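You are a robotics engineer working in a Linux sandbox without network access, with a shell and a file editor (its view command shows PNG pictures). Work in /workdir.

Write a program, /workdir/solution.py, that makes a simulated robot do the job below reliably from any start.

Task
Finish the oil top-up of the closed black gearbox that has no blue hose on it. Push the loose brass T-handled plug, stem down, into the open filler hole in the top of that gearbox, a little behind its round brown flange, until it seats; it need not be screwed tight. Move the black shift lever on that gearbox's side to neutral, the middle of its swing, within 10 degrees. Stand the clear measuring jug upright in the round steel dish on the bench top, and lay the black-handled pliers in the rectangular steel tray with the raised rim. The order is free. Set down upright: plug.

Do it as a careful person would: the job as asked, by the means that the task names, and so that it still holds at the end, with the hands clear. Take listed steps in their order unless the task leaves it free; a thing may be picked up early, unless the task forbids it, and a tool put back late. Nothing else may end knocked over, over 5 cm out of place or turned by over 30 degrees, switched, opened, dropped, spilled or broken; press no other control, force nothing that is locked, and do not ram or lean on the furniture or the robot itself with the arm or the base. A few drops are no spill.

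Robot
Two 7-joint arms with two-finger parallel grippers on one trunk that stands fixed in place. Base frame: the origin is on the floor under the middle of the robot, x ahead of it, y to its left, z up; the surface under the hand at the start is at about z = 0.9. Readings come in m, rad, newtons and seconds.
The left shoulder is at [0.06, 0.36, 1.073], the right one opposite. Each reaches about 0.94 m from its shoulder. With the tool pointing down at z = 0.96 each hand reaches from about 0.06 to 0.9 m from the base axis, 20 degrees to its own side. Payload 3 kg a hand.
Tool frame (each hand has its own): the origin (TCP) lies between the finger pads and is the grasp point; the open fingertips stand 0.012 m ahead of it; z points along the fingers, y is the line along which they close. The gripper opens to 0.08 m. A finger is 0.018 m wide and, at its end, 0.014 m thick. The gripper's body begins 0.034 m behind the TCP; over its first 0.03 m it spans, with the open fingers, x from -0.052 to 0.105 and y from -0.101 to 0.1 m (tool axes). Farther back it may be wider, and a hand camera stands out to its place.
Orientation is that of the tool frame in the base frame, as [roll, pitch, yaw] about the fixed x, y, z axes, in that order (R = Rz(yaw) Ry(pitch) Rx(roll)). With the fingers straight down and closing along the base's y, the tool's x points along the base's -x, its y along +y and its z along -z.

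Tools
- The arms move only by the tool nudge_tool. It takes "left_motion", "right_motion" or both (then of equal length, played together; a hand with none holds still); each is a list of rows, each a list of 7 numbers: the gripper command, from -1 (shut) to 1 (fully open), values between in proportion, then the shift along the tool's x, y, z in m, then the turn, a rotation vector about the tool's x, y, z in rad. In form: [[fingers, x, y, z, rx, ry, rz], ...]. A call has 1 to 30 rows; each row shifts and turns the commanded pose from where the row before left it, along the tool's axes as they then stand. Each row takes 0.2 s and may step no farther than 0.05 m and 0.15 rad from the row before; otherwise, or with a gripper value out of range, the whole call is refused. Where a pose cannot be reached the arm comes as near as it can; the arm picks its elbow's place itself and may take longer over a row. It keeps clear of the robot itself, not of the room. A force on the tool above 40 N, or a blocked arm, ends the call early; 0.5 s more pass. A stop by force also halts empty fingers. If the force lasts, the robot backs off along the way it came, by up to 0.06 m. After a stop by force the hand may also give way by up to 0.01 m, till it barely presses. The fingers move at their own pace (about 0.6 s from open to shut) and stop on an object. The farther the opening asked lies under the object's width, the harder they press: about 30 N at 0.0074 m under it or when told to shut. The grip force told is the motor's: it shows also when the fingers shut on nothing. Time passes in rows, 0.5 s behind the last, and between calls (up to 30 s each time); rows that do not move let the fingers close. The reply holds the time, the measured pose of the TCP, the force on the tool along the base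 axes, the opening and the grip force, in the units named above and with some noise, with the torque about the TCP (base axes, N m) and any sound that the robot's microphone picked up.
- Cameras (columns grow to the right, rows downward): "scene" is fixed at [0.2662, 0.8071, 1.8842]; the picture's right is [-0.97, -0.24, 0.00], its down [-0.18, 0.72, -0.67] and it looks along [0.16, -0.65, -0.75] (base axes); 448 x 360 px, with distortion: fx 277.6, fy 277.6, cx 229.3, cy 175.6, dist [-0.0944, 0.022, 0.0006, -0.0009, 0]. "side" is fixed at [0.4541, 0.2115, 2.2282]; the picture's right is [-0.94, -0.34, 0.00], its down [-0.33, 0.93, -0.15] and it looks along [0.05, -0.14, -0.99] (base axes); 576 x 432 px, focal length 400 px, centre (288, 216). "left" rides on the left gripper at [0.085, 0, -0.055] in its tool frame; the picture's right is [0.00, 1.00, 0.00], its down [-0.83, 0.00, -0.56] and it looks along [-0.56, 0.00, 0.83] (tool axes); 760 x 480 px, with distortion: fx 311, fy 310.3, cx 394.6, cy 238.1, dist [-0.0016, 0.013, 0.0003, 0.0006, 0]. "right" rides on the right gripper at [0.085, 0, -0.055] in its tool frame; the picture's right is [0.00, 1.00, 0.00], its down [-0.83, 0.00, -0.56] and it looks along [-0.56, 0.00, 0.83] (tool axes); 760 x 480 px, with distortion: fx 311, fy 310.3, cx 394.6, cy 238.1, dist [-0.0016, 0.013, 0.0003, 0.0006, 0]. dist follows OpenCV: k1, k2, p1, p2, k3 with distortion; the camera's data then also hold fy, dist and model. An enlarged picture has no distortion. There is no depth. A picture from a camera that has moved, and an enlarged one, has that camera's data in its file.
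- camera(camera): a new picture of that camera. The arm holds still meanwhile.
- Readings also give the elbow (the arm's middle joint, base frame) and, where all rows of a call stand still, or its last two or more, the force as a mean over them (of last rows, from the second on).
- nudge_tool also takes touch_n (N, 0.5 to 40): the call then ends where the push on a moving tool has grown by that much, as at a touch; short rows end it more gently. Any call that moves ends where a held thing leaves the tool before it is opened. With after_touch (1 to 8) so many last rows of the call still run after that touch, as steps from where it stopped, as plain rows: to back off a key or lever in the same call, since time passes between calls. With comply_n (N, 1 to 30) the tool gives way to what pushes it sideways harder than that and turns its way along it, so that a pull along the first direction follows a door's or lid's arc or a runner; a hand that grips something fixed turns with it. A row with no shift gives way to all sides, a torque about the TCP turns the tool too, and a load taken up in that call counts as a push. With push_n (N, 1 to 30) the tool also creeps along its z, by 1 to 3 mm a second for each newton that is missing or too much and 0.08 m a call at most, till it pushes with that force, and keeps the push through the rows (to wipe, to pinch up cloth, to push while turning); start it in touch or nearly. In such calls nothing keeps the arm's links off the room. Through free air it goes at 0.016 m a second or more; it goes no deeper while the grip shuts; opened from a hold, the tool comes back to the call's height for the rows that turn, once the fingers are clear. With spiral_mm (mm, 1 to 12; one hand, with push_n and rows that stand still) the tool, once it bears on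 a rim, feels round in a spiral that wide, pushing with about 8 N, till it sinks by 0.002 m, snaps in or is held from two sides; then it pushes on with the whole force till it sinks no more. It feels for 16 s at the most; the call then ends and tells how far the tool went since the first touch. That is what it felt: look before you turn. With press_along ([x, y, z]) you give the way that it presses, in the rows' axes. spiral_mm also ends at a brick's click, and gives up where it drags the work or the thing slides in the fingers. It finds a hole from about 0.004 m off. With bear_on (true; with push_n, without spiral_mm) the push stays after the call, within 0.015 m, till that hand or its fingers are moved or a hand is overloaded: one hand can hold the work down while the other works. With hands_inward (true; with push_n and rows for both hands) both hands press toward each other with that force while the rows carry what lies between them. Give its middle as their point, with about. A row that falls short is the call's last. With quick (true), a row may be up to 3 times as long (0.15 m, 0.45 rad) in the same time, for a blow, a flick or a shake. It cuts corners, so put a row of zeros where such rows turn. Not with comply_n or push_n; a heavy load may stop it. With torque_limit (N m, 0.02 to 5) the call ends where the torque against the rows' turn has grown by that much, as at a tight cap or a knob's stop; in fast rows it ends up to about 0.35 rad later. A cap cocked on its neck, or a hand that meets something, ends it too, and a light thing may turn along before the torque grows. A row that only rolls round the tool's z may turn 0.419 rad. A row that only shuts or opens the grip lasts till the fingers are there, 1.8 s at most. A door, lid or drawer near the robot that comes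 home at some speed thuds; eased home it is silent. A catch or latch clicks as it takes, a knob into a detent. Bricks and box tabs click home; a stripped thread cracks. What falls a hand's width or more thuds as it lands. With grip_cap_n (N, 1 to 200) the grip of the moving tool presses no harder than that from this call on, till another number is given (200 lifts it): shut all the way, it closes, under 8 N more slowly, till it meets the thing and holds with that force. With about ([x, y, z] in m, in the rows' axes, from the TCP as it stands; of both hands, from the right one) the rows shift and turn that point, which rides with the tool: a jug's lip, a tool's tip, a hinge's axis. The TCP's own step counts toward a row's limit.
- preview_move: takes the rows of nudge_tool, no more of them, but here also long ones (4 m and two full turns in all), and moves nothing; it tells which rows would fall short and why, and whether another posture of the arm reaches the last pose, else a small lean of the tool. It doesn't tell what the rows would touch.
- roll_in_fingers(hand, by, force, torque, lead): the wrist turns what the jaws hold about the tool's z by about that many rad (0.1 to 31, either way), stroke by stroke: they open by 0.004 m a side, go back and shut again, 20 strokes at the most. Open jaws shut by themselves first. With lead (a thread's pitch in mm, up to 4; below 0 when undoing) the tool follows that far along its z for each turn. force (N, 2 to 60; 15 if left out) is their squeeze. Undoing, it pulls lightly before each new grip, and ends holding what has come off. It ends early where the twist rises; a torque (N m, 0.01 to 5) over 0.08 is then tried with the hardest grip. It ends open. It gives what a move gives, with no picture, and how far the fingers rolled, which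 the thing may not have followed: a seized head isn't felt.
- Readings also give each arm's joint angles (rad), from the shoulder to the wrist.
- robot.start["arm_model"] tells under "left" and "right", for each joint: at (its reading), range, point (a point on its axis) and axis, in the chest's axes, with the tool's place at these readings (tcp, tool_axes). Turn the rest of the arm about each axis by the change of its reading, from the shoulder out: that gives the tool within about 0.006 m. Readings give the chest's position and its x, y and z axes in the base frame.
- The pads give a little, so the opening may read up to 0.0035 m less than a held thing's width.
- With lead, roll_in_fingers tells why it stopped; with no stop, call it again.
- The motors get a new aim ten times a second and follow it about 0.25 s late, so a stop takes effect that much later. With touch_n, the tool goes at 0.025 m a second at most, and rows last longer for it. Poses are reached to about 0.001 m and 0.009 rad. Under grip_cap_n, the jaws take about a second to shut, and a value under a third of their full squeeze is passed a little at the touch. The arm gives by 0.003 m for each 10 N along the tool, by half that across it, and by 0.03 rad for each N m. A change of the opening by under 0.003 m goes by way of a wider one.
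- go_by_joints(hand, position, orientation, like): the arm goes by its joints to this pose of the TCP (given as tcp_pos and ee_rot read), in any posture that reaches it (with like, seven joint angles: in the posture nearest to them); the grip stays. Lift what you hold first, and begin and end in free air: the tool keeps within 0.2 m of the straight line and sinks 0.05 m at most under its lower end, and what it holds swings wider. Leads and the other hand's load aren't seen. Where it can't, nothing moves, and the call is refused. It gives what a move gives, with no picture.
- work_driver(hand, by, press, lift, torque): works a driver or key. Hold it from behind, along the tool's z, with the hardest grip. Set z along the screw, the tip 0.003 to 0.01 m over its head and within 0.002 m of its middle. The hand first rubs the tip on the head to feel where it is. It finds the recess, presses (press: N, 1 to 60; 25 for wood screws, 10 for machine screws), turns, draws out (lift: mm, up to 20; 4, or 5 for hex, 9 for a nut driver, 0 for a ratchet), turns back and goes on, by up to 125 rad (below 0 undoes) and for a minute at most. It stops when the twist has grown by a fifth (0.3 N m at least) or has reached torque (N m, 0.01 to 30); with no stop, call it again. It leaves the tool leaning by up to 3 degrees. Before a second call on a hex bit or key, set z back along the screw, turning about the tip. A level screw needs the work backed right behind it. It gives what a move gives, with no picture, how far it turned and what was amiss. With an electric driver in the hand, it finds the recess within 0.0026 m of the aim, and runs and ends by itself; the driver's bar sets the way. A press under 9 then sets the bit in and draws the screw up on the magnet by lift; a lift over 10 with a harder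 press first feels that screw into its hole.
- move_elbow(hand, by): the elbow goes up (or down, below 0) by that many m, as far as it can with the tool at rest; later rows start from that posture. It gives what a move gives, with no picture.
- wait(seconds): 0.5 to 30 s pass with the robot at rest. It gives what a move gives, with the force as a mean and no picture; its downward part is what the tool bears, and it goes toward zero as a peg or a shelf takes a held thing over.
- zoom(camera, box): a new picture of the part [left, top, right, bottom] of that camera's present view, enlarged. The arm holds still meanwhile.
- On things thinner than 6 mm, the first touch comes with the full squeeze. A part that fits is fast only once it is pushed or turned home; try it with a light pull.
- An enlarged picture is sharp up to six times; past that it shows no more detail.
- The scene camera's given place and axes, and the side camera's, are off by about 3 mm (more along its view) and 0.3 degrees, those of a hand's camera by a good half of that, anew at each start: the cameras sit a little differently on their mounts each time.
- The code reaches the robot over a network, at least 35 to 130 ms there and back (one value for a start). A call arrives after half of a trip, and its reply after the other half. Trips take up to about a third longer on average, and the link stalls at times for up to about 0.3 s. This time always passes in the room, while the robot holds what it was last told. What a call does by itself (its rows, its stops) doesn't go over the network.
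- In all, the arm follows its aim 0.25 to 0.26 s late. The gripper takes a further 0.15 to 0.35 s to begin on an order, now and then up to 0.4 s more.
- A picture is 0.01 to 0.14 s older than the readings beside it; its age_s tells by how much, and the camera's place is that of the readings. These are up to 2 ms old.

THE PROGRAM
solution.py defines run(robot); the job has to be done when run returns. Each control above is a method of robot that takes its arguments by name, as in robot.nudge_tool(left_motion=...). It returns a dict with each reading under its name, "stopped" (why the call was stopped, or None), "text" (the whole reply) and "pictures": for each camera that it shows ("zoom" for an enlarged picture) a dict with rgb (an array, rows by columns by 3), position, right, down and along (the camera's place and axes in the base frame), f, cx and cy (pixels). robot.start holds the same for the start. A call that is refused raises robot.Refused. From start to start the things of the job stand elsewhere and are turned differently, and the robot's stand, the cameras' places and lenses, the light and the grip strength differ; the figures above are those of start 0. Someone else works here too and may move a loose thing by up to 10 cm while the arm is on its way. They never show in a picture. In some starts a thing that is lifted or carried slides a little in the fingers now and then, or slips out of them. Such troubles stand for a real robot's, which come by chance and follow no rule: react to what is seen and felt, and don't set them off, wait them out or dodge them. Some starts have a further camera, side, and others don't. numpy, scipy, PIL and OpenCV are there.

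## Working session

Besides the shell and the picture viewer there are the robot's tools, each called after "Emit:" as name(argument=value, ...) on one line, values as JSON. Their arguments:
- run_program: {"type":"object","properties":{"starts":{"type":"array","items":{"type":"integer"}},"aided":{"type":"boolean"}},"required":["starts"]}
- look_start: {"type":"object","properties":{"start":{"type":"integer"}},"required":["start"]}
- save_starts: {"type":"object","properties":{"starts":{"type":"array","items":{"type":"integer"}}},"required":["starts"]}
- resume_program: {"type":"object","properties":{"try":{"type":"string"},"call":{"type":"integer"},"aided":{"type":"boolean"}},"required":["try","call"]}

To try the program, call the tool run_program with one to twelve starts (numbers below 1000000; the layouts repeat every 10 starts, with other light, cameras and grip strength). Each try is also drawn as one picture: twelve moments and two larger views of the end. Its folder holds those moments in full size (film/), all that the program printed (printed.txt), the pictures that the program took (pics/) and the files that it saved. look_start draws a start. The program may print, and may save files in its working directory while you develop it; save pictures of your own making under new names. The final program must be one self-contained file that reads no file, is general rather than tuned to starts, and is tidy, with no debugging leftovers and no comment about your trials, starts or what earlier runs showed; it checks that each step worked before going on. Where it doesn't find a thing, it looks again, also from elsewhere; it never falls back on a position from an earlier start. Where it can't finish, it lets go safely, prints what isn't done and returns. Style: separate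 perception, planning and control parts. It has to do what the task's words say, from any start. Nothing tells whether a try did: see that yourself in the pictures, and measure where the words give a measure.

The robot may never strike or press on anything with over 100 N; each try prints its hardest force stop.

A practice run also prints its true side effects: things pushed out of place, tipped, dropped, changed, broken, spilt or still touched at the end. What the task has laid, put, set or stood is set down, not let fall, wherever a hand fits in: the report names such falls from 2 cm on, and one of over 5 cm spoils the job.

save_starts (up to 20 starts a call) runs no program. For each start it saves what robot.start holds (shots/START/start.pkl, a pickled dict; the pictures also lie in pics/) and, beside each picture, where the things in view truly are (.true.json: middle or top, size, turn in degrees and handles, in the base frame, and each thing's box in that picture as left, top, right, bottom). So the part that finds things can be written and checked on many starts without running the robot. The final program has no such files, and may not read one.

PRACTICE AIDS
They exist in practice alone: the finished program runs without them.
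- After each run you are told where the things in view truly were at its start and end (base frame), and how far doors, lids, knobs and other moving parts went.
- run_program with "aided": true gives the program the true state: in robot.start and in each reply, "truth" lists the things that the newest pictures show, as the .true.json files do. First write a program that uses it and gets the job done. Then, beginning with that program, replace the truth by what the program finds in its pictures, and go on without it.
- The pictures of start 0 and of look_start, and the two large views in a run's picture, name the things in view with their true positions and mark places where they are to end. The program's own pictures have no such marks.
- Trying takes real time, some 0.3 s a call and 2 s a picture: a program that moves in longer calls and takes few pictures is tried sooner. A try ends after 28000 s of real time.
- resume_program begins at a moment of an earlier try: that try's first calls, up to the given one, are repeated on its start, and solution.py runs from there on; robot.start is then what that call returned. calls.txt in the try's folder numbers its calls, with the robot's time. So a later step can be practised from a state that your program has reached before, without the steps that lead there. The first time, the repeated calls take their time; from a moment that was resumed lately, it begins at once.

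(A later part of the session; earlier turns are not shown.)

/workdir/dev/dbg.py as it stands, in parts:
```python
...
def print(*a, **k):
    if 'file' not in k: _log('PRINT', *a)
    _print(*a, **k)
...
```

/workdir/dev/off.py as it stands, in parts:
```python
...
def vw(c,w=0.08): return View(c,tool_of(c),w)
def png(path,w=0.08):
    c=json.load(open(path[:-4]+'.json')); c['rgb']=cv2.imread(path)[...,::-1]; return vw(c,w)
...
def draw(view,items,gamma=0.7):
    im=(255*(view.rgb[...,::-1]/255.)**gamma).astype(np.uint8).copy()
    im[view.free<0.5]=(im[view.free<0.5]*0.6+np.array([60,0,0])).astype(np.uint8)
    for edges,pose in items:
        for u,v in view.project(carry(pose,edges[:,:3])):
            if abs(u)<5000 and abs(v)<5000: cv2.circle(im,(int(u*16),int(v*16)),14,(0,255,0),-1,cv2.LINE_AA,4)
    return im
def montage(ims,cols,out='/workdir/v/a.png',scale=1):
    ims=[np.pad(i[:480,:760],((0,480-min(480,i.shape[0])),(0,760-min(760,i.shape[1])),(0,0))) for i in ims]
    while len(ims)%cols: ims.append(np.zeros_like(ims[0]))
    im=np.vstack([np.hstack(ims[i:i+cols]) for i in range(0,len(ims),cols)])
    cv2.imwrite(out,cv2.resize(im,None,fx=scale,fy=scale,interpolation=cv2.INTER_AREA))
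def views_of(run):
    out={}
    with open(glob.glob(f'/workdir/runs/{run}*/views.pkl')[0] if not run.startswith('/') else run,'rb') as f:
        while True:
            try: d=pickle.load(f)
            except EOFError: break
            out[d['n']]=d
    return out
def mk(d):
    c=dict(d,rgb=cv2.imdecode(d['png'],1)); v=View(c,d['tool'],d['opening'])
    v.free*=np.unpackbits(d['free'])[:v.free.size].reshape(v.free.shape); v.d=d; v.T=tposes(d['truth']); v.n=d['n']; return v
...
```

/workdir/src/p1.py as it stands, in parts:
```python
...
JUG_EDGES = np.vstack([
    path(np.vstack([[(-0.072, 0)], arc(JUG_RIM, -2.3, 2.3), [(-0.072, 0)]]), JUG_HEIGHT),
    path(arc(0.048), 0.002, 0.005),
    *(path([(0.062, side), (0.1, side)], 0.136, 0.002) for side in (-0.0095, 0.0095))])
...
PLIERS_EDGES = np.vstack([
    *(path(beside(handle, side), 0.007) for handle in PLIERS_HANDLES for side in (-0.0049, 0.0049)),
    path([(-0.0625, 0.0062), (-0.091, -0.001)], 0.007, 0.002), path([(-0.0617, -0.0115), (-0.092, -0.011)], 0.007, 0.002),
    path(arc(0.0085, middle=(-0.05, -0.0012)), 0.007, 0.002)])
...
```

```bash
cd /workdir && cat dev/dbg.py dev/off.py
```

```text
# ======== debug tail
import time as _time, pickle as _pickle, traceback as _tb
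np.set_printoptions(precision=4, suppress=True, linewidth=200)
_T = {}; _S = {'t': 0, 'n': 0}; _V = []
def _log(*a):
    with open('log.txt', 'a') as f: print(f"[{_S['n']:3d} {_S['t']:5.1f}]", *a, file=f)
def _tposes(d):
    o = {}
    if 'bolted shift lever' in d: p = d['bolted shift lever']['pivot']; o['gearbox'] = o['filler'] = standing(p[0] + .006, p[1] + .1005, 0)
    if 'measuring jug' in d: t = d['measuring jug']; a = np.radians(t['yaw']); o['jug'] = standing(t['centre'][0] - .0145 * np.cos(a), t['centre'][1] - .0145 * np.sin(a), a, t['foot_top_z'][0])
    if 'top' in d.get('parts dish', {}): o['dish'] = standing(*d['parts dish']['top'][:2], 0)
    if 'top' in d.get('drying tray', {}): t = d['drying tray']; o['tray'] = standing(*t['top'][:2], np.radians(t['yaw']))
    if 'circlip pliers' in d: t = d['circlip pliers']; o['pliers'] = standing(*t['centre'][:2], np.radians(t['yaw']), t['foot_top_z'][0] + .002) @ inverse(standing(.572, .369, -np.pi / 2)) @ standing(0.5585, 0.378, np.radians(83.6))
    if 'oil filler plug' in d: t = d['oil filler plug']; o['plug'] = standing(*t['centre'][:2], np.radians(t['yaw']), t['foot_top_z'][0])
    return o
def _ps(name, P):
    s = f"{name} ({P[0,3]:.4f},{P[1,3]:.4f},{P[2,3]:.4f}) y{np.degrees(yaw_of(P)):.0f} t{np.degrees(tilt_of(P)):.0f}"
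    T = _tposes(_T).get(name)
    if T is not None: s += f" err{np.round(1e3*(P[:3,3]-T[:3,3]),1)} {np.degrees(wrap(yaw_of(P)-yaw_of(T), np.pi if name in('tray','plug') else 2*np.pi)):.0f}"
    return s
class _Robot:
    def __init__(s, r):
        s._r = r; s.Refused = r.Refused; s.start = dict(r.start)
        if 'left_tcp_pos' not in s.start or 'left' not in s.start.get('pictures', {}) or 'right' not in s.start['pictures']:
            s.start = dict(r.wait(seconds=0.5)); s.start['pictures'] = {h: r.camera(camera=h)['pictures'][h] for h in SIDES}
        s._note(s.start)
    def _note(s, r):
        for x in r.get('truth') or []: _T.setdefault(x['name'], {}).update(x)
        _S['t'] = r.get('t', _S['t'])
    def __getattr__(s, k):
        f = getattr(s._r, k)
        def g(**a):
            r = f(**a); _S['n'] += 1; s._note(r)
            if k == 'nudge_tool':
                h = 'left' if 'left_motion' in a else 'right'; o = {x: y for x, y in a.items() if 'motion' not in x}
                hs = [l for l in r['text'].split('\n') if 'heard' in l or 'short' in l or 'felt' in l or 'spiral' in l]
                _log('   mv', h[0], len(a[h + '_motion']), o or '', np.array(r[h + '_tcp_pos']), 'w', r[h + '_gripper_width'], 'j7', r[h + '_joint angles'][6], ('STOP ' + (r['stopped'][:110] if 'as was asked' not in r['stopped'] else 'touch')) if r['stopped'] else '', str(hs)[:250] if hs else '')
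            if k == 'preview_move': _log('preview', {x: y for x, y in r.items() if x not in ('truth', 'pictures', 'text') and 'left_' not in x and 'right' not in x}, r['text'][:400].replace('\n', ' | '))
            return r
        return g
def _wrapf(name, after):
    f = globals()[name]
    def g(*a, **k):
        t = _time.process_time(); r = f(*a, **k); after(r, _time.process_time() - t, *a, **k); return r
    globals()[name] = g
_look = Arm.look
def _lk(s, *a):
    v = _look(s, *a); v.n = _S['n']
    ok, j = cv2.imencode('.png', v.rgb)
    with open('views.pkl', 'ab') as f: _pickle.dump(dict(n=v.n, hand=s.hand, png=j, f=v.f, cx=v.middle[0], cy=v.middle[1], position=v.eye, right=v.axes[0], down=v.axes[1], along=v.axes[2], tool=s.pose, opening=s.opening, free=np.packbits(v.free > .5), truth=_pickle.loads(_pickle.dumps(_T)), world=dict(_S['job'].world), held=_S['job'].held), f)
    return v
Arm.look = _lk
_ji = Job.__init__
def _init(s, r): _S['job'] = s; _ji(s, r)
Job.__init__ = _init
_S['deep'] = 0
_sg = sightings
def sightings(name, views, *a):
    _S['deep'] += 1; t = _time.process_time(); r = _sg(name, views, *a); _S['deep'] -= 1
    _log('sight', len(views), [round(x.score, 2) for x in r[:5]], _ps(name, r[0].pose) if r else name, f'{_time.process_time()-t:.1f}s'); return r
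_wrapf('fit', lambda r, t, name, views, *a, **k: _S['deep'] or _log('  fit', [v.n for v in views], f'{r.score:.2f}', _ps(name, r.pose)))
_wrapf('lever_pose', lambda r, t, *a: _log('lever', f'{r[0].score:.2f}', round(np.degrees(r[1]), 1), 'true', _T.get('bolted shift lever', {}).get('now')))
_wrapf('held_pose', lambda r, t, name, v, tool, e: _log('held', 'SLID' if r is not e else 'same', _ps(name, r), np.round(1e3 * (inverse(tool) @ r)[:3, 3], 1)))
_wrapf('hanging_pose', lambda r, t, *a: _log('hanging', _ps('plug', r)))
_wrapf('grip_plans', lambda r, t, w, name, *a: _log('plans', name, len(r), [(p.hand[0], round(float(p.cost), 2), round(np.degrees(heading(p.hand, w[name] @ p.grip.tool)[0]))) for p in r[:4]], f'{t:.1f}s'))
_print = print
def print(*a, **k):
    if 'file' not in k: _log('PRINT', *a)
    _print(*a, **k)
_run = run
def run(robot):
    try: _run(_Robot(robot))
    except Exception: _log(_tb.format_exc()); _print(_tb.format_exc()[-600:])
import sys,json,glob,pickle,time,cv2,numpy as np
np.set_printoptions(precision=4,suppress=True,linewidth=170)
def load_src(parts=('p0','p1','p2','p3','p4')):
    g={}
    exec(compile(''.join(open(f'/workdir/src/{p}.py').read() for p in parts),'sol','exec'),g); return g
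G=load_src(); globals().update({k:v for k,v in G.items() if not k.startswith('__')})
def tool_of(c):
    r,d,a=[np.array(c[k]) for k in('right','down','along')]
    y=r; z=-0.563*d+0.8264*a; x=-0.8264*d-0.563*a
    return make_pose(np.array(c['position'])-0.085*x+0.055*z,np.column_stack([x,y,z]))
def vw(c,w=0.08): return View(c,tool_of(c),w)
def png(path,w=0.08):
    c=json.load(open(path[:-4]+'.json')); c['rgb']=cv2.imread(path)[...,::-1]; return vw(c,w)
def tdict(lists):
    d={}
    for t in lists:
        for x in t: d.setdefault(x['name'],{}).update(x)
    return d
def shot_truth(s):
    L=[]
    for f in glob.glob(f'/workdir/shots/{s}/pics/*.true.json'):
        t=json.load(open(f)); L.append(t if isinstance(t,list) else t.get('things',t))
    return tdict(L)
def tposes(d):
    o={}
    if 'bolted shift lever' in d: p=d['bolted shift lever']['pivot']; o['gearbox']=standing(p[0]+.006,p[1]+.1005,0)
    if 'measuring jug' in d: t=d['measuring jug']; a=np.radians(t['yaw']); o['jug']=standing(t['centre'][0]-.0145*np.cos(a),t['centre'][1]-.0145*np.sin(a),a,t['foot_top_z'][0])
    if 'parts dish' in d and 'top' in d['parts dish']: o['dish']=standing(*d['parts dish']['top'][:2],0)
    if 'drying tray' in d and 'top' in d['drying tray']: t=d['drying tray']; o['tray']=standing(*t['top'][:2],np.radians(t['yaw']))
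    if 'circlip pliers' in d: t=d['circlip pliers']; o['pliers']=standing(*t['centre'][:2],np.radians(t['yaw']),t['foot_top_z'][0]+.002)@inverse(standing(.572,.369,-np.pi/2))@standing(0.5585,0.378,np.radians(83.6))
    if 'oil filler plug' in d: t=d['oil filler plug']; o['plug']=standing(*t['centre'][:2],np.radians(t['yaw']),t['foot_top_z'][0])
    return o
def draw(view,items,gamma=0.7):
    im=(255*(view.rgb[...,::-1]/255.)**gamma).astype(np.uint8).copy()
    im[view.free<0.5]=(im[view.free<0.5]*0.6+np.array([60,0,0])).astype(np.uint8)
    for edges,pose in items:
        for u,v in view.project(carry(pose,edges[:,:3])):
            if abs(u)<5000 and abs(v)<5000: cv2.circle(im,(int(u*16),int(v*16)),14,(0,255,0),-1,cv2.LINE_AA,4)
    return im
def montage(ims,cols,out='/workdir/v/a.png',scale=1):
    ims=[np.pad(i[:480,:760],((0,480-min(480,i.shape[0])),(0,760-min(760,i.shape[1])),(0,0))) for i in ims]
    while len(ims)%cols: ims.append(np.zeros_like(ims[0]))
    im=np.vstack([np.hstack(ims[i:i+cols]) for i in range(0,len(ims),cols)])
    cv2.imwrite(out,cv2.resize(im,None,fx=scale,fy=scale,interpolation=cv2.INTER_AREA))
def views_of(run):
    out={}
    with open(glob.glob(f'/workdir/runs/{run}*/views.pkl')[0] if not run.startswith('/') else run,'rb') as f:
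        while True:
            try: d=pickle.load(f)
            except EOFError: break
            out[d['n']]=d
    return out
def mk(d):
    c=dict(d,rgb=cv2.imdecode(d['png'],1)); v=View(c,d['tool'],d['opening'])
    v.free*=np.unpackbits(d['free'])[:v.free.size].reshape(v.free.shape); v.d=d; v.T=tposes(d['truth']); v.n=d['n']; return v
def draw_plug(v,P,gamma=0.7,crop=0.035):
    im=(255*(v.rgb[...,::-1]/255.)**gamma).astype(np.uint8).copy()
    m=carry(P,PLUG_MIDDLE); c=v.project(m); s=240/(crop*v.f/v.depth(m))
    A=np.array([[s,0,380-s*c[0]],[0,s,240-s*c[1]]]); im=cv2.warpAffine(im,A,(760,480),flags=cv2.INTER_CUBIC)
    for part in G['PLUG_PARTS']:
        px=(v.project(carry(P,part))-c)*s+[380,240]
        cv2.polylines(im,[cv2.convexHull((px*16).astype(np.int32))],True,(0,255,0),1,cv2.LINE_AA,4)
    cv2.putText(im,str(getattr(v,'n','')),(140,20),0,0.7,(0,255,255),2)
    return im
```

```bash
cd /workdir && grep -v "   mv" runs/012_start13/log.txt | cut -c1-170 | head -150; ls runs/012_start13
```

```text
[  4   3.2] sight 2 [0.66, 0.28, 0.21, 0.2, 0.14] gearbox (0.6133,-0.1025,0.9000) y2 t0 err[-3.7  0.  -0. ] 2 1.6s
[  5   3.2] sight 1 [0.85, 0.11, 0.11, 0.11, 0.11] gearbox (0.6143,-0.1044,0.9000) y1 t0 err[-2.7 -1.9 -0. ] 1 0.2s
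[  5   3.2]   fit [5] 0.85 gearbox (0.6144,-0.1044,0.9000) y1 t0 err[-2.6 -1.9  0. ] 1
[  5   3.2]   fit [5] 0.85 gearbox (0.6143,-0.1044,0.9000) y1 t0 err[-2.7 -1.9 -0. ] 1
[  5   3.2] sight 2 [0.62, 0.3, 0.29, 0.28, 0.27] dish (0.6220,-0.4596,0.9000) y0 t0 err[-1.  -0.6  0. ] 0 0.4s
[  6   3.2] sight 1 [0.81, 0.81, 0.37, 0.16, 0.16] dish (0.6223,-0.4592,0.9000) y0 t0 err[-0.7 -0.2  0. ] 0 0.2s
[  6   3.2]   fit [6] 0.81 dish (0.6223,-0.4592,0.9000) y0 t0 err[-0.7 -0.2  0. ] 0
[  6   3.2]   fit [6] 0.81 dish (0.6223,-0.4592,0.9000) y0 t0 err[-0.7 -0.2  0. ] 0
[  6   3.2] sight 2 [0.89, 0.51, 0.48, 0.47, 0.44] tray (0.4198,0.1927,0.9000) y97 t0 err[-0.2 -1.3  0. ] 0 1.5s
[  7   3.2] sight 1 [1.06, 0.09, 0.09, 0.09, 0.09] tray (0.4204,0.1936,0.9000) y97 t0 err[ 0.4 -0.4  0. ] 0 0.2s
[  7   3.2]   fit [7] 1.06 tray (0.4204,0.1936,0.9000) y97 t0 err[ 0.4 -0.4  0. ] 0
[  7   3.2]   fit [7] 1.06 tray (0.4204,0.1936,0.9000) y97 t0 err[ 0.4 -0.4  0. ] 0
[  7   3.2] sight 2 [0.63, 0.43, 0.42, 0.34, 0.28] jug (0.3683,-0.3335,0.9000) y73 t0 err[ 1.  -1.7  0. ] 2 3.6s
[  8   3.2] sight 1 [0.72, 0.09, 0.09, 0.09, 0.09] jug (0.3687,-0.3321,0.9000) y72 t0 err[ 1.4 -0.4 -0. ] 1 0.3s
[  8   3.2]   fit [8] 0.72 jug (0.3687,-0.3321,0.9000) y72 t0 err[ 1.4 -0.4 -0. ] 1
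[  8   3.2]   fit [8] 0.72 jug (0.3687,-0.3321,0.9000) y72 t0 err[ 1.4 -0.4 -0. ] 1
[  8   3.2]   fit [8] 0.80 jug (0.3641,-0.3304,0.9052) y72 t1 err[-3.2  1.3  5.2] 1
[  8   3.2] sight 2 [0.63, 0.58, 0.56, 0.55, 0.51] pliers (0.3969,-0.6488,0.9000) y-92 t0 err[-160.6 -876.8    0. ] -176 1.0s
[  9   3.2] sight 1 [0.68, 0.56, 0.4, 0.09, 0.09] pliers (0.3970,-0.6433,0.9000) y-94 t0 err[-160.5 -871.3    0. ] -177 0.2s
[  9   3.2]   fit [9] 0.67 pliers (0.3971,-0.6448,0.9000) y-93 t0 err[-160.4 -872.8    0. ] -177
[  9   3.2]   fit [9] 0.68 pliers (0.3970,-0.6433,0.9000) y-94 t0 err[-160.5 -871.3    0. ] -177
[  9   3.2]   fit [9] 0.66 pliers (0.3970,-0.6501,0.9029) y-97 t14 err[-160.5 -878.1    2.9] 179
[  9   3.2] sight 2 [0.76, 0.55] plug (0.4400,-0.0001,0.9000) y90 t0 err[-0.  -0.1  0. ] 0 0.3s
[ 10   3.2] sight 1 [0.92, 0.63] plug (0.4409,0.0003,0.9000) y90 t0 err[0.9 0.3 0. ] 0 0.2s
[ 10   3.2]   fit [10] 0.92 plug (0.4409,0.0003,0.9000) y90 t0 err[0.9 0.3 0. ] 0
[ 10   3.2]   fit [10] 0.92 plug (0.4412,0.0002,0.9000) y90 t0 err[ 1.2  0.2 -0. ] 0
[ 10   3.2]   fit [10] 0.92 plug (0.4423,-0.0012,0.8969) y90 t1 err[ 2.3 -1.2 -3.1] 0
[ 12  17.8]   fit [12] 0.52 lever (0.6118,-0.2244,1.1659) y1 t30
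[ 12  17.8] lever 0.52 29.6 true 31.9
[ 22  32.3]   fit [22] 0.88 lever (0.6114,-0.2234,1.1659) y1 t1
[ 22  32.3] lever 0.88 -0.8 true 0.2
[ 22  32.3] plans jug 13 [('r', np.float64(2.09), 68), ('r', np.float64(2.29), 53), ('r', np.float64(2.42), 82), ('r', np.float64(2.52), 39)] 0.3s
[ 23  32.3] preview {'stopped': None, 'every row is in reach': ''} every row is in reach
[ 25  35.5] sight 1 [0.62, 0.31, 0.24, 0.21, 0.18] jug (0.3679,-0.3332,0.9000) y73 t0 err[ 0.6 -1.5  0. ] 2 0.7s
[ 25  35.5]   fit [25] 0.62 jug (0.3679,-0.3332,0.9000) y73 t0 err[ 0.6 -1.5 -0. ] 2
[ 25  35.5]   fit [25] 0.62 jug (0.3679,-0.3332,0.9000) y73 t0 err[ 0.6 -1.5 -0. ] 2
[ 25  35.5]   fit [25] 0.75 jug (0.3658,-0.3331,0.9029) y71 t1 err[-1.4 -1.3  2.9] 0
[ 28  38.6]   fit [28] 0.67 jug (0.3675,-0.3316,0.9000) y60 t0 err[ 0.2  0.1 -0. ] -11
[ 29  39.6] plans jug 13 [('r', np.float64(2.08), 68), ('r', np.float64(2.28), 54), ('r', np.float64(2.41), 83), ('r', np.float64(2.51), 40)] 0.3s
[ 30  39.6] preview {'stopped': None, 'every row is in reach': ''} every row is in reach
[ 32  41.1] sight 1 [0.62, 0.34, 0.26, 0.24, 0.23] jug (0.3679,-0.3331,0.9000) y73 t0 err[ 0.6 -1.4  0. ] 2 0.6s
[ 32  41.1]   fit [32] 0.62 jug (0.3679,-0.3331,0.9000) y73 t0 err[ 0.6 -1.4  0. ] 2
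[ 32  41.1]   fit [32] 0.62 jug (0.3679,-0.3331,0.9000) y73 t0 err[ 0.6 -1.4  0. ] 2
[ 32  41.1]   fit [32] 0.73 jug (0.3659,-0.3331,0.9031) y71 t1 err[-1.4 -1.4  3.1] 0
[ 35  44.1]   fit [35] 0.69 jug (0.3674,-0.3314,0.9000) y63 t0 err[0.1 0.3 0. ] -8
[ 36  45.1] plans jug 13 [('r', np.float64(2.08), 69), ('r', np.float64(2.27), 55), ('r', np.float64(2.4), 84), ('r', np.float64(2.5), 41)] 0.3s
[ 37  45.1] preview {'stopped': None, 'every row is in reach': ''} every row is in reach
[ 39  46.6] sight 1 [0.62, 0.34, 0.24, 0.24, 0.19] jug (0.3681,-0.3332,0.9000) y73 t0 err[ 0.8 -1.5  0. ] 2 0.6s
[ 39  46.6]   fit [39] 0.62 jug (0.3681,-0.3332,0.9000) y73 t0 err[ 0.8 -1.5  0. ] 2
[ 39  46.6]   fit [39] 0.62 jug (0.3680,-0.3332,0.9000) y73 t0 err[ 0.8 -1.5  0. ] 2
[ 39  46.6]   fit [39] 0.76 jug (0.3662,-0.3330,0.9033) y71 t1 err[-1.1 -1.3  3.3] 0
[ 41  48.8]   fit [41] 0.73 jug (0.3669,-0.3316,0.9000) y53 t0 err[-0.4  0.1  0. ] -18
[ 42  49.8] plans jug 13 [('r', np.float64(2.08), 69), ('r', np.float64(2.27), 55), ('r', np.float64(2.4), 84), ('r', np.float64(2.5), 41)] 0.3s
[ 43  49.8] preview {'stopped': None, 'every row is in reach': ''} every row is in reach
[ 45  51.2] sight 1 [0.61, 0.3, 0.28, 0.22, 0.2] jug (0.3678,-0.3335,0.9000) y72 t0 err[ 0.6 -1.8  0. ] 1 0.6s
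[ 45  51.2]   fit [45] 0.61 jug (0.3678,-0.3335,0.9000) y72 t0 err[ 0.5 -1.7  0. ] 1
[ 45  51.2]   fit [45] 0.61 jug (0.3678,-0.3333,0.9000) y72 t0 err[ 0.5 -1.6  0. ] 1
[ 45  51.2]   fit [45] 0.75 jug (0.3659,-0.3332,0.9028) y71 t1 err[-1.4 -1.5  2.8] 0
[ 47  53.5]   fit [47] 0.69 jug (0.3671,-0.3314,0.9000) y58 t0 err[-0.2  0.3 -0. ] -13
[ 48  54.5] plans jug 13 [('r', np.float64(2.08), 68), ('r', np.float64(2.28), 54), ('r', np.float64(2.41), 83), ('r', np.float64(2.51), 40)] 0.3s
[ 49  54.5] preview {'stopped': None, 'every row is in reach': ''} every row is in reach
[ 51  56.0] sight 1 [0.62, 0.34, 0.25, 0.23, 0.21] jug (0.3678,-0.3334,0.9000) y72 t0 err[ 0.5 -1.7  0. ] 1 0.6s
[ 51  56.0]   fit [51] 0.62 jug (0.3678,-0.3334,0.9000) y72 t0 err[ 0.5 -1.7  0. ] 1
[ 51  56.0]   fit [51] 0.62 jug (0.3678,-0.3334,0.9000) y72 t0 err[ 0.5 -1.7  0. ] 1
[ 51  56.0]   fit [51] 0.75 jug (0.3641,-0.3324,0.9030) y71 t1 err[-3.2 -0.7  3. ] 0
[ 53  58.2]   fit [53] 0.64 jug (0.3680,-0.3334,0.9000) y69 t0 err[ 0.7 -1.7  0. ] -2
[ 53  58.2]   fit [51, 53] 0.71 jug (0.3655,-0.3330,0.9016) y73 t0 err[-1.8 -1.3  1.6] 2
[ 55  61.0]   fit [55] 0.64 jug (0.3661,-0.3345,0.9016) y69 t0 err[-1.2 -2.7  1.6] -2
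[ 55  61.0]   fit [51, 53, 55] 0.69 jug (0.3655,-0.3331,0.9015) y73 t0 err[-1.7 -1.4  1.5] 2
[ 58  64.5]   fit [58] 0.59 jug (0.3644,-0.3347,0.9552) y73 t1 err[-0.7 -2.1  0.2] 3
[ 58  64.5] held SLID jug (0.3644,-0.3347,0.9552) y73 t1 err[-0.7 -2.1  0.2] 3 [  2.4 -46.5 131.8]
[ 61  69.1]   fit [61] 0.54 jug (0.6263,-0.4550,0.9683) y135 t1 err[ 3.8 -1.1  3.3] 4
[ 61  69.1] held SLID jug (0.6263,-0.4550,0.9683) y135 t1 err[ 3.8 -1.1  3.3] 4 [  1.5 -47.8 132.7]
[ 61  69.1] sight 1 [1.05, 0.32, 0.3, 0.3, 0.27] dish (0.6234,-0.4598,0.9000) y0 t0 err[ 0.4 -0.8  0. ] 0 0.1s
[ 61  69.1]   fit [61] 1.05 dish (0.6234,-0.4598,0.9000) y0 t0 err[ 0.4 -0.8  0. ] 0
[ 61  69.1]   fit [61] 1.05 dish (0.6234,-0.4598,0.9000) y0 t0 err[ 0.4 -0.8  0. ] 0
[ 68  77.5] sight 1 [0.47, 0.31, 0.22, 0.15, 0.1] jug (0.6203,-0.4585,0.9140) y74 t0 err[0.7 0.5 0. ] -57 0.4s
[ 68  77.5]   fit [68] 0.50 jug (0.6196,-0.4587,0.9148) y132 t0 err[0.1 0.3 0.8] 1
[ 68  77.5]   fit [68] 0.50 jug (0.6195,-0.4587,0.9148) y132 t0 err[0.  0.3 0.8] 1
[ 68  77.5]   fit [68] 0.47 jug (0.6106,-0.4647,0.9207) y131 t4 err[-8.9 -5.8  6.7] 0
[ 68  77.5] sight 1 [1.09, 0.38, 0.32, 0.32, 0.24] dish (0.6235,-0.4599,0.9000) y0 t0 err[ 0.5 -0.9  0. ] 0 0.1s
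[ 68  77.5]   fit [68] 1.09 dish (0.6235,-0.4599,0.9000) y0 t0 err[ 0.5 -0.9  0. ] 0
[ 68  77.5]   fit [68] 1.10 dish (0.6235,-0.4599,0.9000) y0 t0 err[ 0.5 -0.9  0. ] 0
[ 68  77.5] plans pliers 4 [('r', np.float64(1.98), 68), ('r', np.float64(2.38), 100), ('r', np.float64(3.18), -80), ('r', np.float64(3.38), -112)] 0.0s
[ 69  77.5] preview {'stopped': None, 'every row is in reach': ''} every row is in reach
[ 72  82.4] sight 1 [0.49, 0.47, 0.46, 0.46, 0.4] pliers (0.3965,-0.6455,0.9000) y-91 t0 err[-161.  -873.5   -0. ] -175 0.3s
[ 72  82.4]   fit [72] 0.51 pliers (0.3967,-0.6414,0.9000) y-92 t0 err[-160.8 -869.4   -0. ] -175
[ 72  82.4]   fit [72] 0.51 pliers (0.3968,-0.6402,0.9000) y-92 t0 err[-160.7 -868.2   -0. ] -175
[ 72  82.4]   fit [72] 0.56 pliers (0.3981,-0.6314,0.8994) y-90 t18 err[-159.4 -859.4   -0.6] -174
[ 72  82.4] PRINT pliers: the pliers is no longer there
[ 79  92.9] sight 2 [0.63, 0.57, 0.55, 0.52, 0.48] pliers (0.3962,-0.6473,0.9000) y-92 t0 err[-161.3 -875.3    0. ] -176 1.0s
[ 80  92.9] sight 1 [0.68, 0.57, 0.56, 0.1, 0.1] pliers (0.3966,-0.6430,0.9000) y-94 t0 err[-160.9 -871.    -0. ] -177 0.2s
[ 80  92.9]   fit [80] 0.67 pliers (0.3967,-0.6451,0.9000) y-94 t0 err[-160.8 -873.1    0. ] -177
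[ 80  92.9]   fit [80] 0.68 pliers (0.3966,-0.6440,0.9000) y-94 t0 err[-160.9 -872.    -0. ] -177
[ 80  92.9]   fit [80] 0.66 pliers (0.3969,-0.6483,0.9013) y-97 t11 err[-160.6 -876.3    1.3] 180
[ 80  92.9] plans pliers 4 [('r', np.float64(1.98), 68), ('r', np.float64(2.37), 100), ('r', np.float64(3.18), -80), ('r', np.float64(3.38), -112)] 0.0s
[ 81  92.9] preview {'stopped': None, 'every row is in reach': ''} every row is in reach
[ 84  99.7] sight 1 [0.5, 0.49, 0.47, 0.46, 0.41] pliers (0.4023,-0.6529,0.9000) y-98 t0 err[-155.2 -880.9    0. ] 178 0.2s
[ 84  99.7]   fit [84] 0.51 pliers (0.3968,-0.6419,0.9000) y-92 t0 err[-160.7 -869.9   -0. ] -175
[ 84  99.7]   fit [84] 0.51 pliers (0.3968,-0.6417,0.9000) y-92 t0 err[-160.7 -869.7   -0. ] -175
[ 84  99.7]   fit [84] 0.52 pliers (0.4008,-0.6483,0.8978) y-96 t8 err[-156.7 -876.3   -2.2] -179
[ 84  99.7] PRINT pliers: the pliers is no longer there
[ 91 110.2] sight 2 [0.63, 0.57, 0.57, 0.55, 0.52] pliers (0.3968,-0.6470,0.9000) y-92 t0 err[-160.7 -875.     0. ] -176 1.2s
[ 92 110.2] sight 1 [0.68, 0.57, 0.08, 0.08, 0.08] pliers (0.3972,-0.6435,0.9000) y-94 t0 err[-160.3 -871.5    0. ] -177 0.2s
[ 92 110.2]   fit [92] 0.68 pliers (0.3972,-0.6436,0.9000) y-94 t0 err[-160.3 -871.6    0. ] -177
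[ 92 110.2]   fit [92] 0.68 pliers (0.3971,-0.6435,0.9000) y-94 t0 err[-160.4 -871.5   -0. ] -177
[ 92 110.2]   fit [92] 0.66 pliers (0.3968,-0.6471,0.9030) y-96 t9 err[-160.7 -875.1    3. ] -180
[ 92 110.2] plans pliers 4 [('r', np.float64(1.98), 68), ('r', np.float64(2.38), 100), ('r', np.float64(3.18), -80), ('r', np.float64(3.38), -112)] 0.0s
[ 93 110.2] preview {'stopped': None, 'every row is in reach': ''} every row is in reach
[ 96 117.3] sight 1 [0.51, 0.49, 0.48, 0.46, 0.37] pliers (0.4024,-0.6541,0.9000) y-98 t0 err[-155.1 -882.1   -0. ] 178 0.2s
[ 96 117.3]   fit [96] 0.51 pliers (0.3969,-0.6426,0.9000) y-92 t0 err[-160.6 -870.6    0. ] -175
[ 96 117.3]   fit [96] 0.51 pliers (0.4024,-0.6543,0.9000) y-98 t0 err[-155.1 -882.3   -0. ] 178
[ 96 117.3]   fit [96] 0.52 pliers (0.4012,-0.6482,0.8969) y-96 t8 err[-156.3 -876.2   -3.1] -179
[ 96 117.3] PRINT pliers: the pliers is no longer there
[103 128.0] sight 2 [0.63, 0.58, 0.57, 0.56, 0.52] pliers (0.3965,-0.6482,0.9000) y-92 t0 err[-161.  -876.2   -0. ] -176 1.0s
[104 128.0] sight 1 [0.68, 0.56, 0.1, 0.1, 0.1] pliers (0.3969,-0.6440,0.9000) y-94 t0 err[-160.6 -872.    -0. ] -177 0.2s
[104 128.0]   fit [104] 0.68 pliers (0.3969,-0.6442,0.9000) y-94 t0 err[-160.6 -872.2   -0. ] -177
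[104 128.0]   fit [104] 0.68 pliers (0.3969,-0.6435,0.9000) y-94 t0 err[-160.6 -871.5   -0. ] -177
[104 128.0]   fit [104] 0.66 pliers (0.3962,-0.6464,0.9036) y-97 t10 err[-161.3 -874.4    3.6] 180
[104 128.0] plans pliers 4 [('r', np.float64(1.98), 68), ('r', np.float64(2.38), 100), ('r', np.float64(3.18), -80), ('r', np.float64(3.38), -112)] 0.0s
[105 128.0] preview {'stopped': None, 'every row is in reach': ''} every row is in reach
[108 134.8] sight 1 [0.5, 0.5, 0.48, 0.47, 0.41] pliers (0.3974,-0.6792,0.9000) y-85 t0 err[-160.1 -907.2   -0. ] -169 0.3s
[108 134.8]   fit [108] 0.51 pliers (0.3988,-0.6387,0.9000) y-93 t0 err[-158.7 -866.7   -0. ] -177
[108 134.8]   fit [108] 0.53 pliers (0.3983,-0.6369,0.9000) y-91 t0 err[-159.2 -864.9   -0. ] -175
[108 134.8]   fit [108] 0.57 pliers (0.3980,-0.6304,0.9039) y-91 t13 err[-159.5 -858.4    3.9] -175
[108 134.8] PRINT pliers: the pliers is no longer there
[115 145.5] sight 2 [0.63, 0.57, 0.56, 0.55, 0.52] pliers (0.3963,-0.6456,0.9000) y-93 t0 err[-161.2 -873.6    0. ] -176 1.1s
[116 145.5] sight 1 [0.68, 0.57, 0.08, 0.08, 0.08] pliers (0.3967,-0.6428,0.9000) y-94 t0 err[-160.8 -870.8   -0. ] -177 0.2s
[116 145.5]   fit [116] 0.68 pliers (0.3968,-0.6428,0.9000) y-94 t0 err[-160.7 -870.8    0. ] -177
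[116 145.5]   fit [116] 0.68 pliers (0.3968,-0.6427,0.9000) y-94 t0 err[-160.7 -870.7   -0. ] -177
[116 145.5]   fit [116] 0.66 pliers (0.3958,-0.6489,0.9058) y-98 t14 err[-161.7 -876.9    5.8] 178
[116 145.5] plans pliers 4 [('r', np.float64(1.98), 68), ('r', np.float64(2.38), 100), ('r', np.float64(3.18), -80), ('r', np.float64(3.38), -112)] 0.0s
[117 145.5] preview {'stopped': None, 'every row is in reach': ''} every row is in reach
[120 152.4] sight 1 [0.5, 0.49, 0.46, 0.46, 0.4] pliers (0.4024,-0.6545,0.9000) y-98 t0 err[-155.1 -882.5    0. ] 178 0.2s
[120 152.4]   fit [120] 0.51 pliers (0.3973,-0.6378,0.9000) y-92 t0 err[-160.2 -865.8   -0. ] -175
[120 152.4]   fit [120] 0.54 pliers (0.3981,-0.6358,0.9000) y-91 t0 err[-159.4 -863.8   -0. ] -175
[120 152.4]   fit [120] 0.54 pliers (0.4000,-0.6302,0.8955) y-90 t20 err[-157.5 -858.2   -4.5] -174
[120 152.4] PRINT pliers: the pliers is no longer there
[122 156.6] plans plug 3 [('r', np.float64(3.89), 90), ('r', np.float64(4.85), 90), ('r', np.float64(6.4), 90)] 0.0s
[123 156.6] preview {'stopped': None, 'every row is in reach': ''} every row is in reach
[127 163.8] sight 1 [0.89, 0.62] plug (0.4399,0.0003,0.9000) y90 t0 err[-0.1  0.3 -0. ] -0 0.1s
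[127 163.8]   fit [127] 0.90 plug (0.4400,0.0001,0.9000) y90 t0 err[ 0.   0.1 -0. ] 0
[127 163.8]   fit [127] 0.90 plug (0.4400,0.0002,0.9000) y91 t0 err[ 0.   0.2 -0. ] 1
[127 163.8]   fit [127] 0.90 plug (0.4398,0.0026,0.8963) y90 t2 err[-0.2  2.6 -3.7] -0
[130 166.4]   fit [130] 0.81 plug (0.4398,0.0004,0.9000) y90 t0 err[-0.2  0.4  0. ] -0
[130 166.4]   fit [127, 130] 0.86 plug (0.4400,0.0017,0.8974) y89 t0 err[ 0.   1.7 -2.6] -1
[132 169.0]   fit [132] 0.71 plug (0.4398,0.0024,0.8974) y90 t0 err[-0.2  2.4 -2.6] 0
[132 169.0]   fit [127, 130, 132] 0.81 plug (0.4399,0.0022,0.8972) y90 t0 err[-0.1  2.2 -2.8] 0
[134 170.8]   fit [134] 0.68 plug (0.4400,0.0033,0.8972) y93 t2 err[-1.   3.3 -2.8] 3
[138 178.8]   fit [138] 0.94 filler (0.6164,-0.1050,0.9000) y1 t0 err[-0.6 -2.5 -0. ] 1
calls.txt
film
film.png
log.txt
pics
printed.txt
solution.py
views.pkl
```

View /workdir/start0/pics/000_side.png

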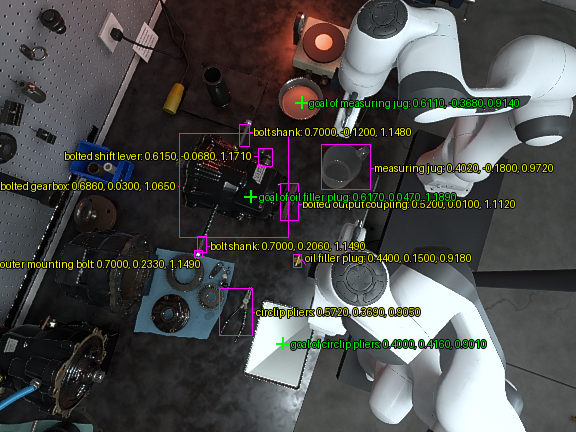

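```bash
cd /workdir/dev && cat > u1.py <<'E'
from off import *
V=views_of('012_start13')
ims=[]
for n in (3,4,9,72):
    v=mk(V[n]); ims.append(draw(v,[(PLIERS_EDGES[::4],v.T['pliers'])] if n in(3,) else []))
montage(ims,2)
E
python u1.py; ls ../runs; ls ../runs/003*/ | head
```

```text
002_start0
003_start0
004_start0
005_start0
006_start0
008_start1
009_start1
009_start2
009_start3
009_start4
009_start5
009_start6
010_start1
011_start1
012_start13
calls.txt
film
film.png
pics
printed.txt
saved.pkl
solution.py
```

View /workdir/v/a.png

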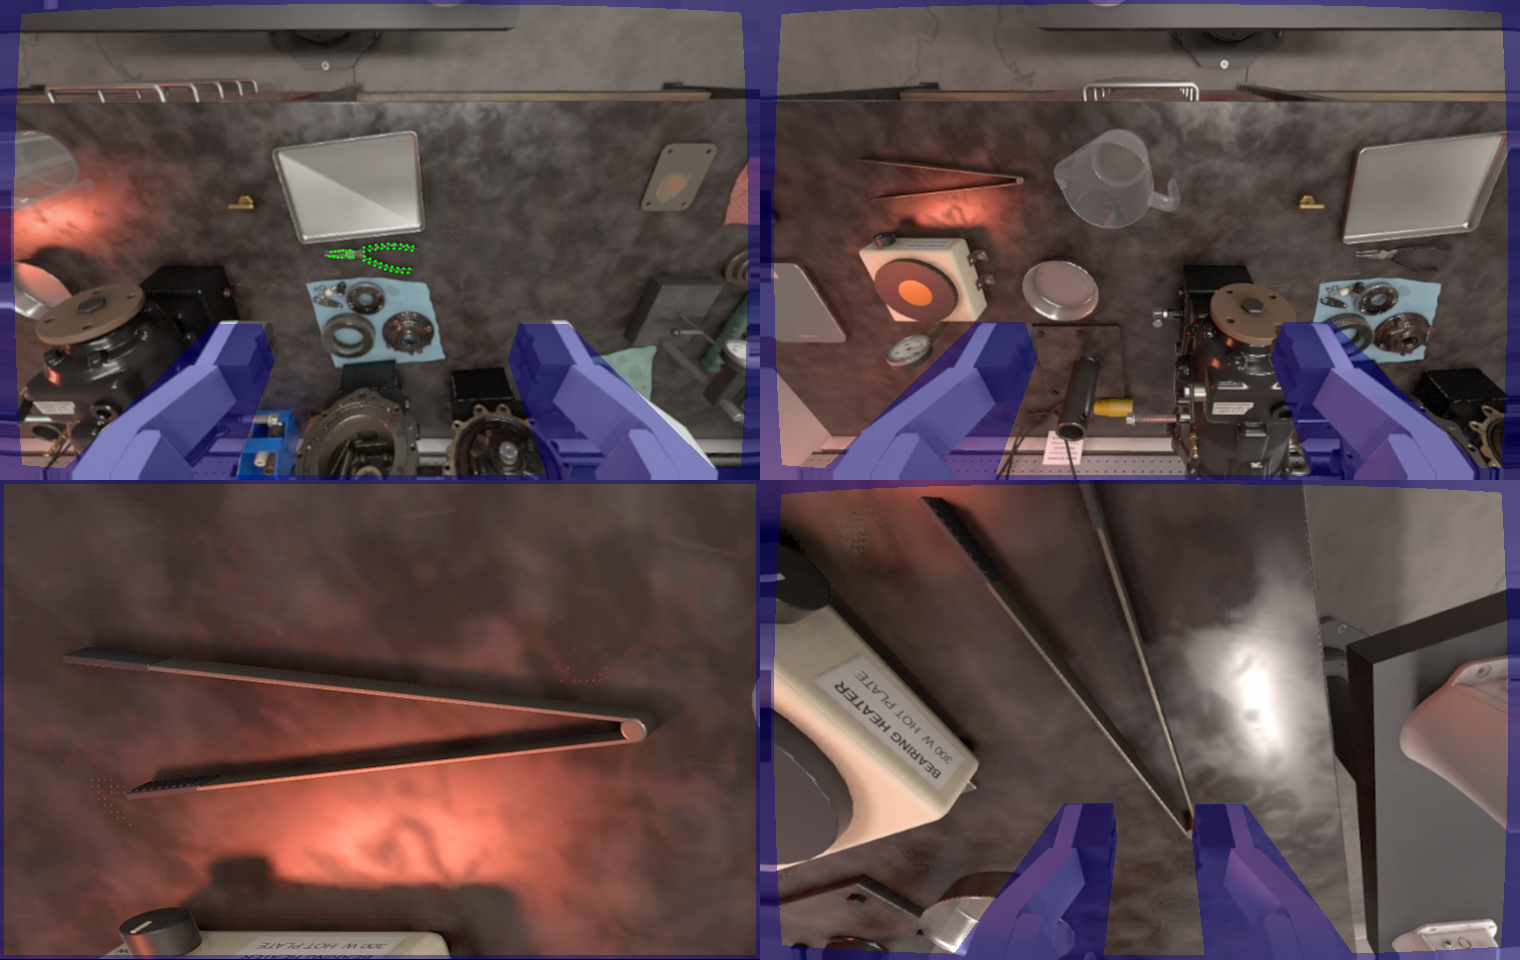

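```bash
cd /workdir/dev && ls ../runs/009_start1/pics ../runs/009_start2/pics | head -60; python - <<'E'
import pickle
for r in ('002','003','004','005'):
    d=pickle.load(open(f'/workdir/runs/{r}_start0/saved.pkl','rb'))
    print(r,type(d), list(d.keys()) if isinstance(d,dict) else len(d))
E
cat t3.py t4.py
```

```text
../runs/009_start1/pics:
000_left.json
000_left.png
000_right.json
000_right.png
000_scene.json
000_scene.png
000_side.json
000_side.png
004_left.json
004_left.png
007_left.json
007_left.png
010_left.json
010_left.png
014_left.json
014_left.png
020_left.json
020_left.png
022_left.json
022_left.png
025_left.json
025_left.png
028_left.json
028_left.png
032_left.json
032_left.png
036_left.json
036_left.png
039_left.json
039_left.png
042_left.json
042_left.png
048_left.json
048_left.png
051_left.json
051_left.png
056_left.json
056_left.png
060_right.json
060_right.png
064_right.json
064_right.png
067_right.json
067_right.png
070_right.json
070_right.png
077_right.json
077_right.png
079_right.json
079_right.png
084_right.json
084_right.png

../runs/009_start2/pics:
000_left.json
000_left.png
000_right.json
000_right.png
000_scene.json
002 <class 'dict'> ['hole0', 'hole0_z', 'hole1', 'hole1_z', 'plug0', 'plug0_z', 'pliers0', 'pliers0_z', 'lever0', 'lever0_z', 'lever1', 'lever1_z', 'jug0', 'jug0_z', 'dish0', 'dish0_z']
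003 <class 'dict'> ['hole2', 'hole2_z', 'hole3', 'hole3_z', 'hole4', 'hole4_z', 'plug1', 'plug1_z', 'plug2', 'plug2_z', 'pliers1', 'pliers1_z', 'tray0', 'tray0_z', 'tray1', 'tray1_z', 'lever2', 'lever2_z', 'lever3', 'lever3_z', 'dish1', 'dish1_z', 'jug1', 'jug1_z', 'jug2', 'jug2_z']
004 <class 'dict'> ['lev_in', 'lev_in_z', 'plug_pre', 'plug_pre_z', 'plug_in', 'plug_in_z', 'plug_over', 'plug_over_z', 'plug_seat', 'plug_seat_z', 'plug_end', 'plug_end_z', 'pl_pre', 'pl_in', 'jug_in', 'jug_over', 'jug_end']
005 <class 'dict'> ['plug_seat', 'plug_seat_z', 'plug_end', 'plug_end_z', 'pl_pre', 'pl_in', 'jug_pre', 'jug_in', 'jug_over', 'jug_end']
from off import *
D=pickle.load(open('../runs/002_start0/saved.pkl','rb')); D.update(pickle.load(open('../runs/003_start0/saved.pkl','rb')))
P=standing(0.5585,0.378,np.radians(83.6))
v=vw(D['pliers0_z']); s=6000
xs=np.arange(-0.11,0.1,1/s); ys=np.arange(0.04,-0.04,-1/s)
g=np.dstack(list(np.meshgrid(xs,ys))+[np.full((len(ys),len(xs)),0.007)])
im=cv2.remap(v.rgb[...,::-1].copy(),v.project(carry(P,g)).astype(np.float32),None,cv2.INTER_CUBIC)
im=(255*(im/255.)**0.6).astype(np.uint8)
for x in np.arange(-0.1,0.1,0.01):
    for y in np.arange(-0.03,0.04,0.01): cv2.circle(im,(int((x+0.11)*s),int((0.04-y)*s)),2,(0,255,255),-1)
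    cv2.putText(im,f'{x*1e3:.0f}',(int((x+0.11)*s)-10,15),0,0.5,(0,255,0))
cv2.imwrite('../v/a.png',im)
from off import *
D=pickle.load(open('../runs/002_start0/saved.pkl','rb')); D.update(pickle.load(open('../runs/003_start0/saved.pkl','rb'))); D.update(pickle.load(open('../runs/004_start0/saved.pkl','rb')))
def lever(angle):
    side=-0.1205
    plate=np.vstack([[(-0.009,0),(-0.009,0.035),(0.009,0.035),(0.009,0)]])
    E=[path(np.insert(plate,1,side+0.1005,axis=1),spacing=0.0015),path(np.insert(arc(0.0045,middle=(0,0.028)),1,-0.034,axis=1),spacing=0.0015)]
    return np.vstack(E),make_pose([0.617-0.006,0.0463-0.1005,1.166],turn([0,angle,0]))
ims=[]
for k,a in (('lever0_z',32),('lever1_z',32),('lever2_z',32),('lev_in_z',0)):
    v=vw(D[k]); print(k,v.eye,v.axes[2]); ims.append(draw(v,[lever(np.radians(a))],0.55))
montage(ims,2)
```

```bash
cd /workdir/dev && cat > u2.py <<'E'
from off import *
D={}
for r in ('002','003','004'): D.update(pickle.load(open(f'../runs/{r}_start0/saved.pkl','rb')))
ims=[draw(vw(D[k]),[]) for k in('pliers0_z','pliers1_z','pl_pre','pl_in')]
ims+=[draw(png(f'../runs/009_start{s}/pics/{n}_left.png'),[]) for s,n in((1,'036'),(1,'039'),(1,'042'),(1,'048'),(1,'056'))]
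montage(ims,3,scale=0.7)
E
python u2.py
```

```text
(no output)
```

View /workdir/v/a.png

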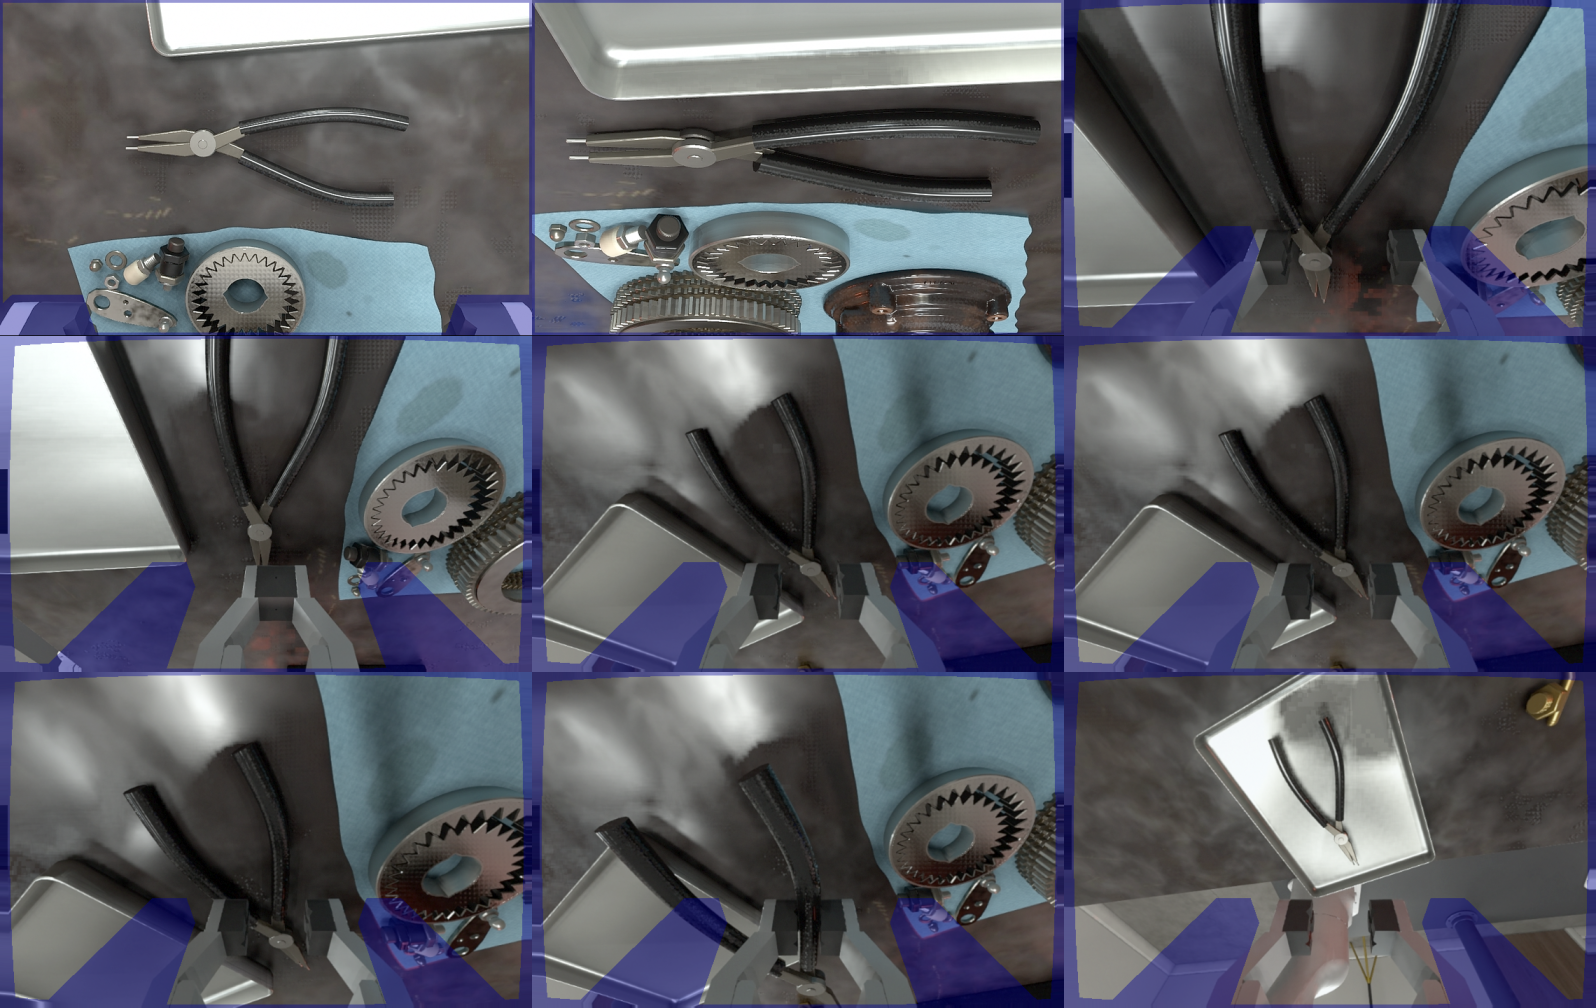

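```bash
cd /workdir/dev && cat > u3.py <<'E'
from off import *
V=views_of('012_start13')
ims=[]
for n in (8,25,28,55,58,68):
    v=mk(V[n]); ims.append(draw(v,[(JUG_EDGES[::2],v.T['jug'])],0.8))
montage(ims,2)
print(V[8]['truth']['measuring jug'])
E
python u3.py
```

```text
{'name': 'measuring jug', 'centre': [0.372, -0.318, 0.972], 'size': [0.173, 0.12, 0.145], 'yaw': 71.0, 'tilt': 0, 'foot_top_z': [0.9, 1.045], 'handles': [[0.398, -0.242, 0.98]]}
```

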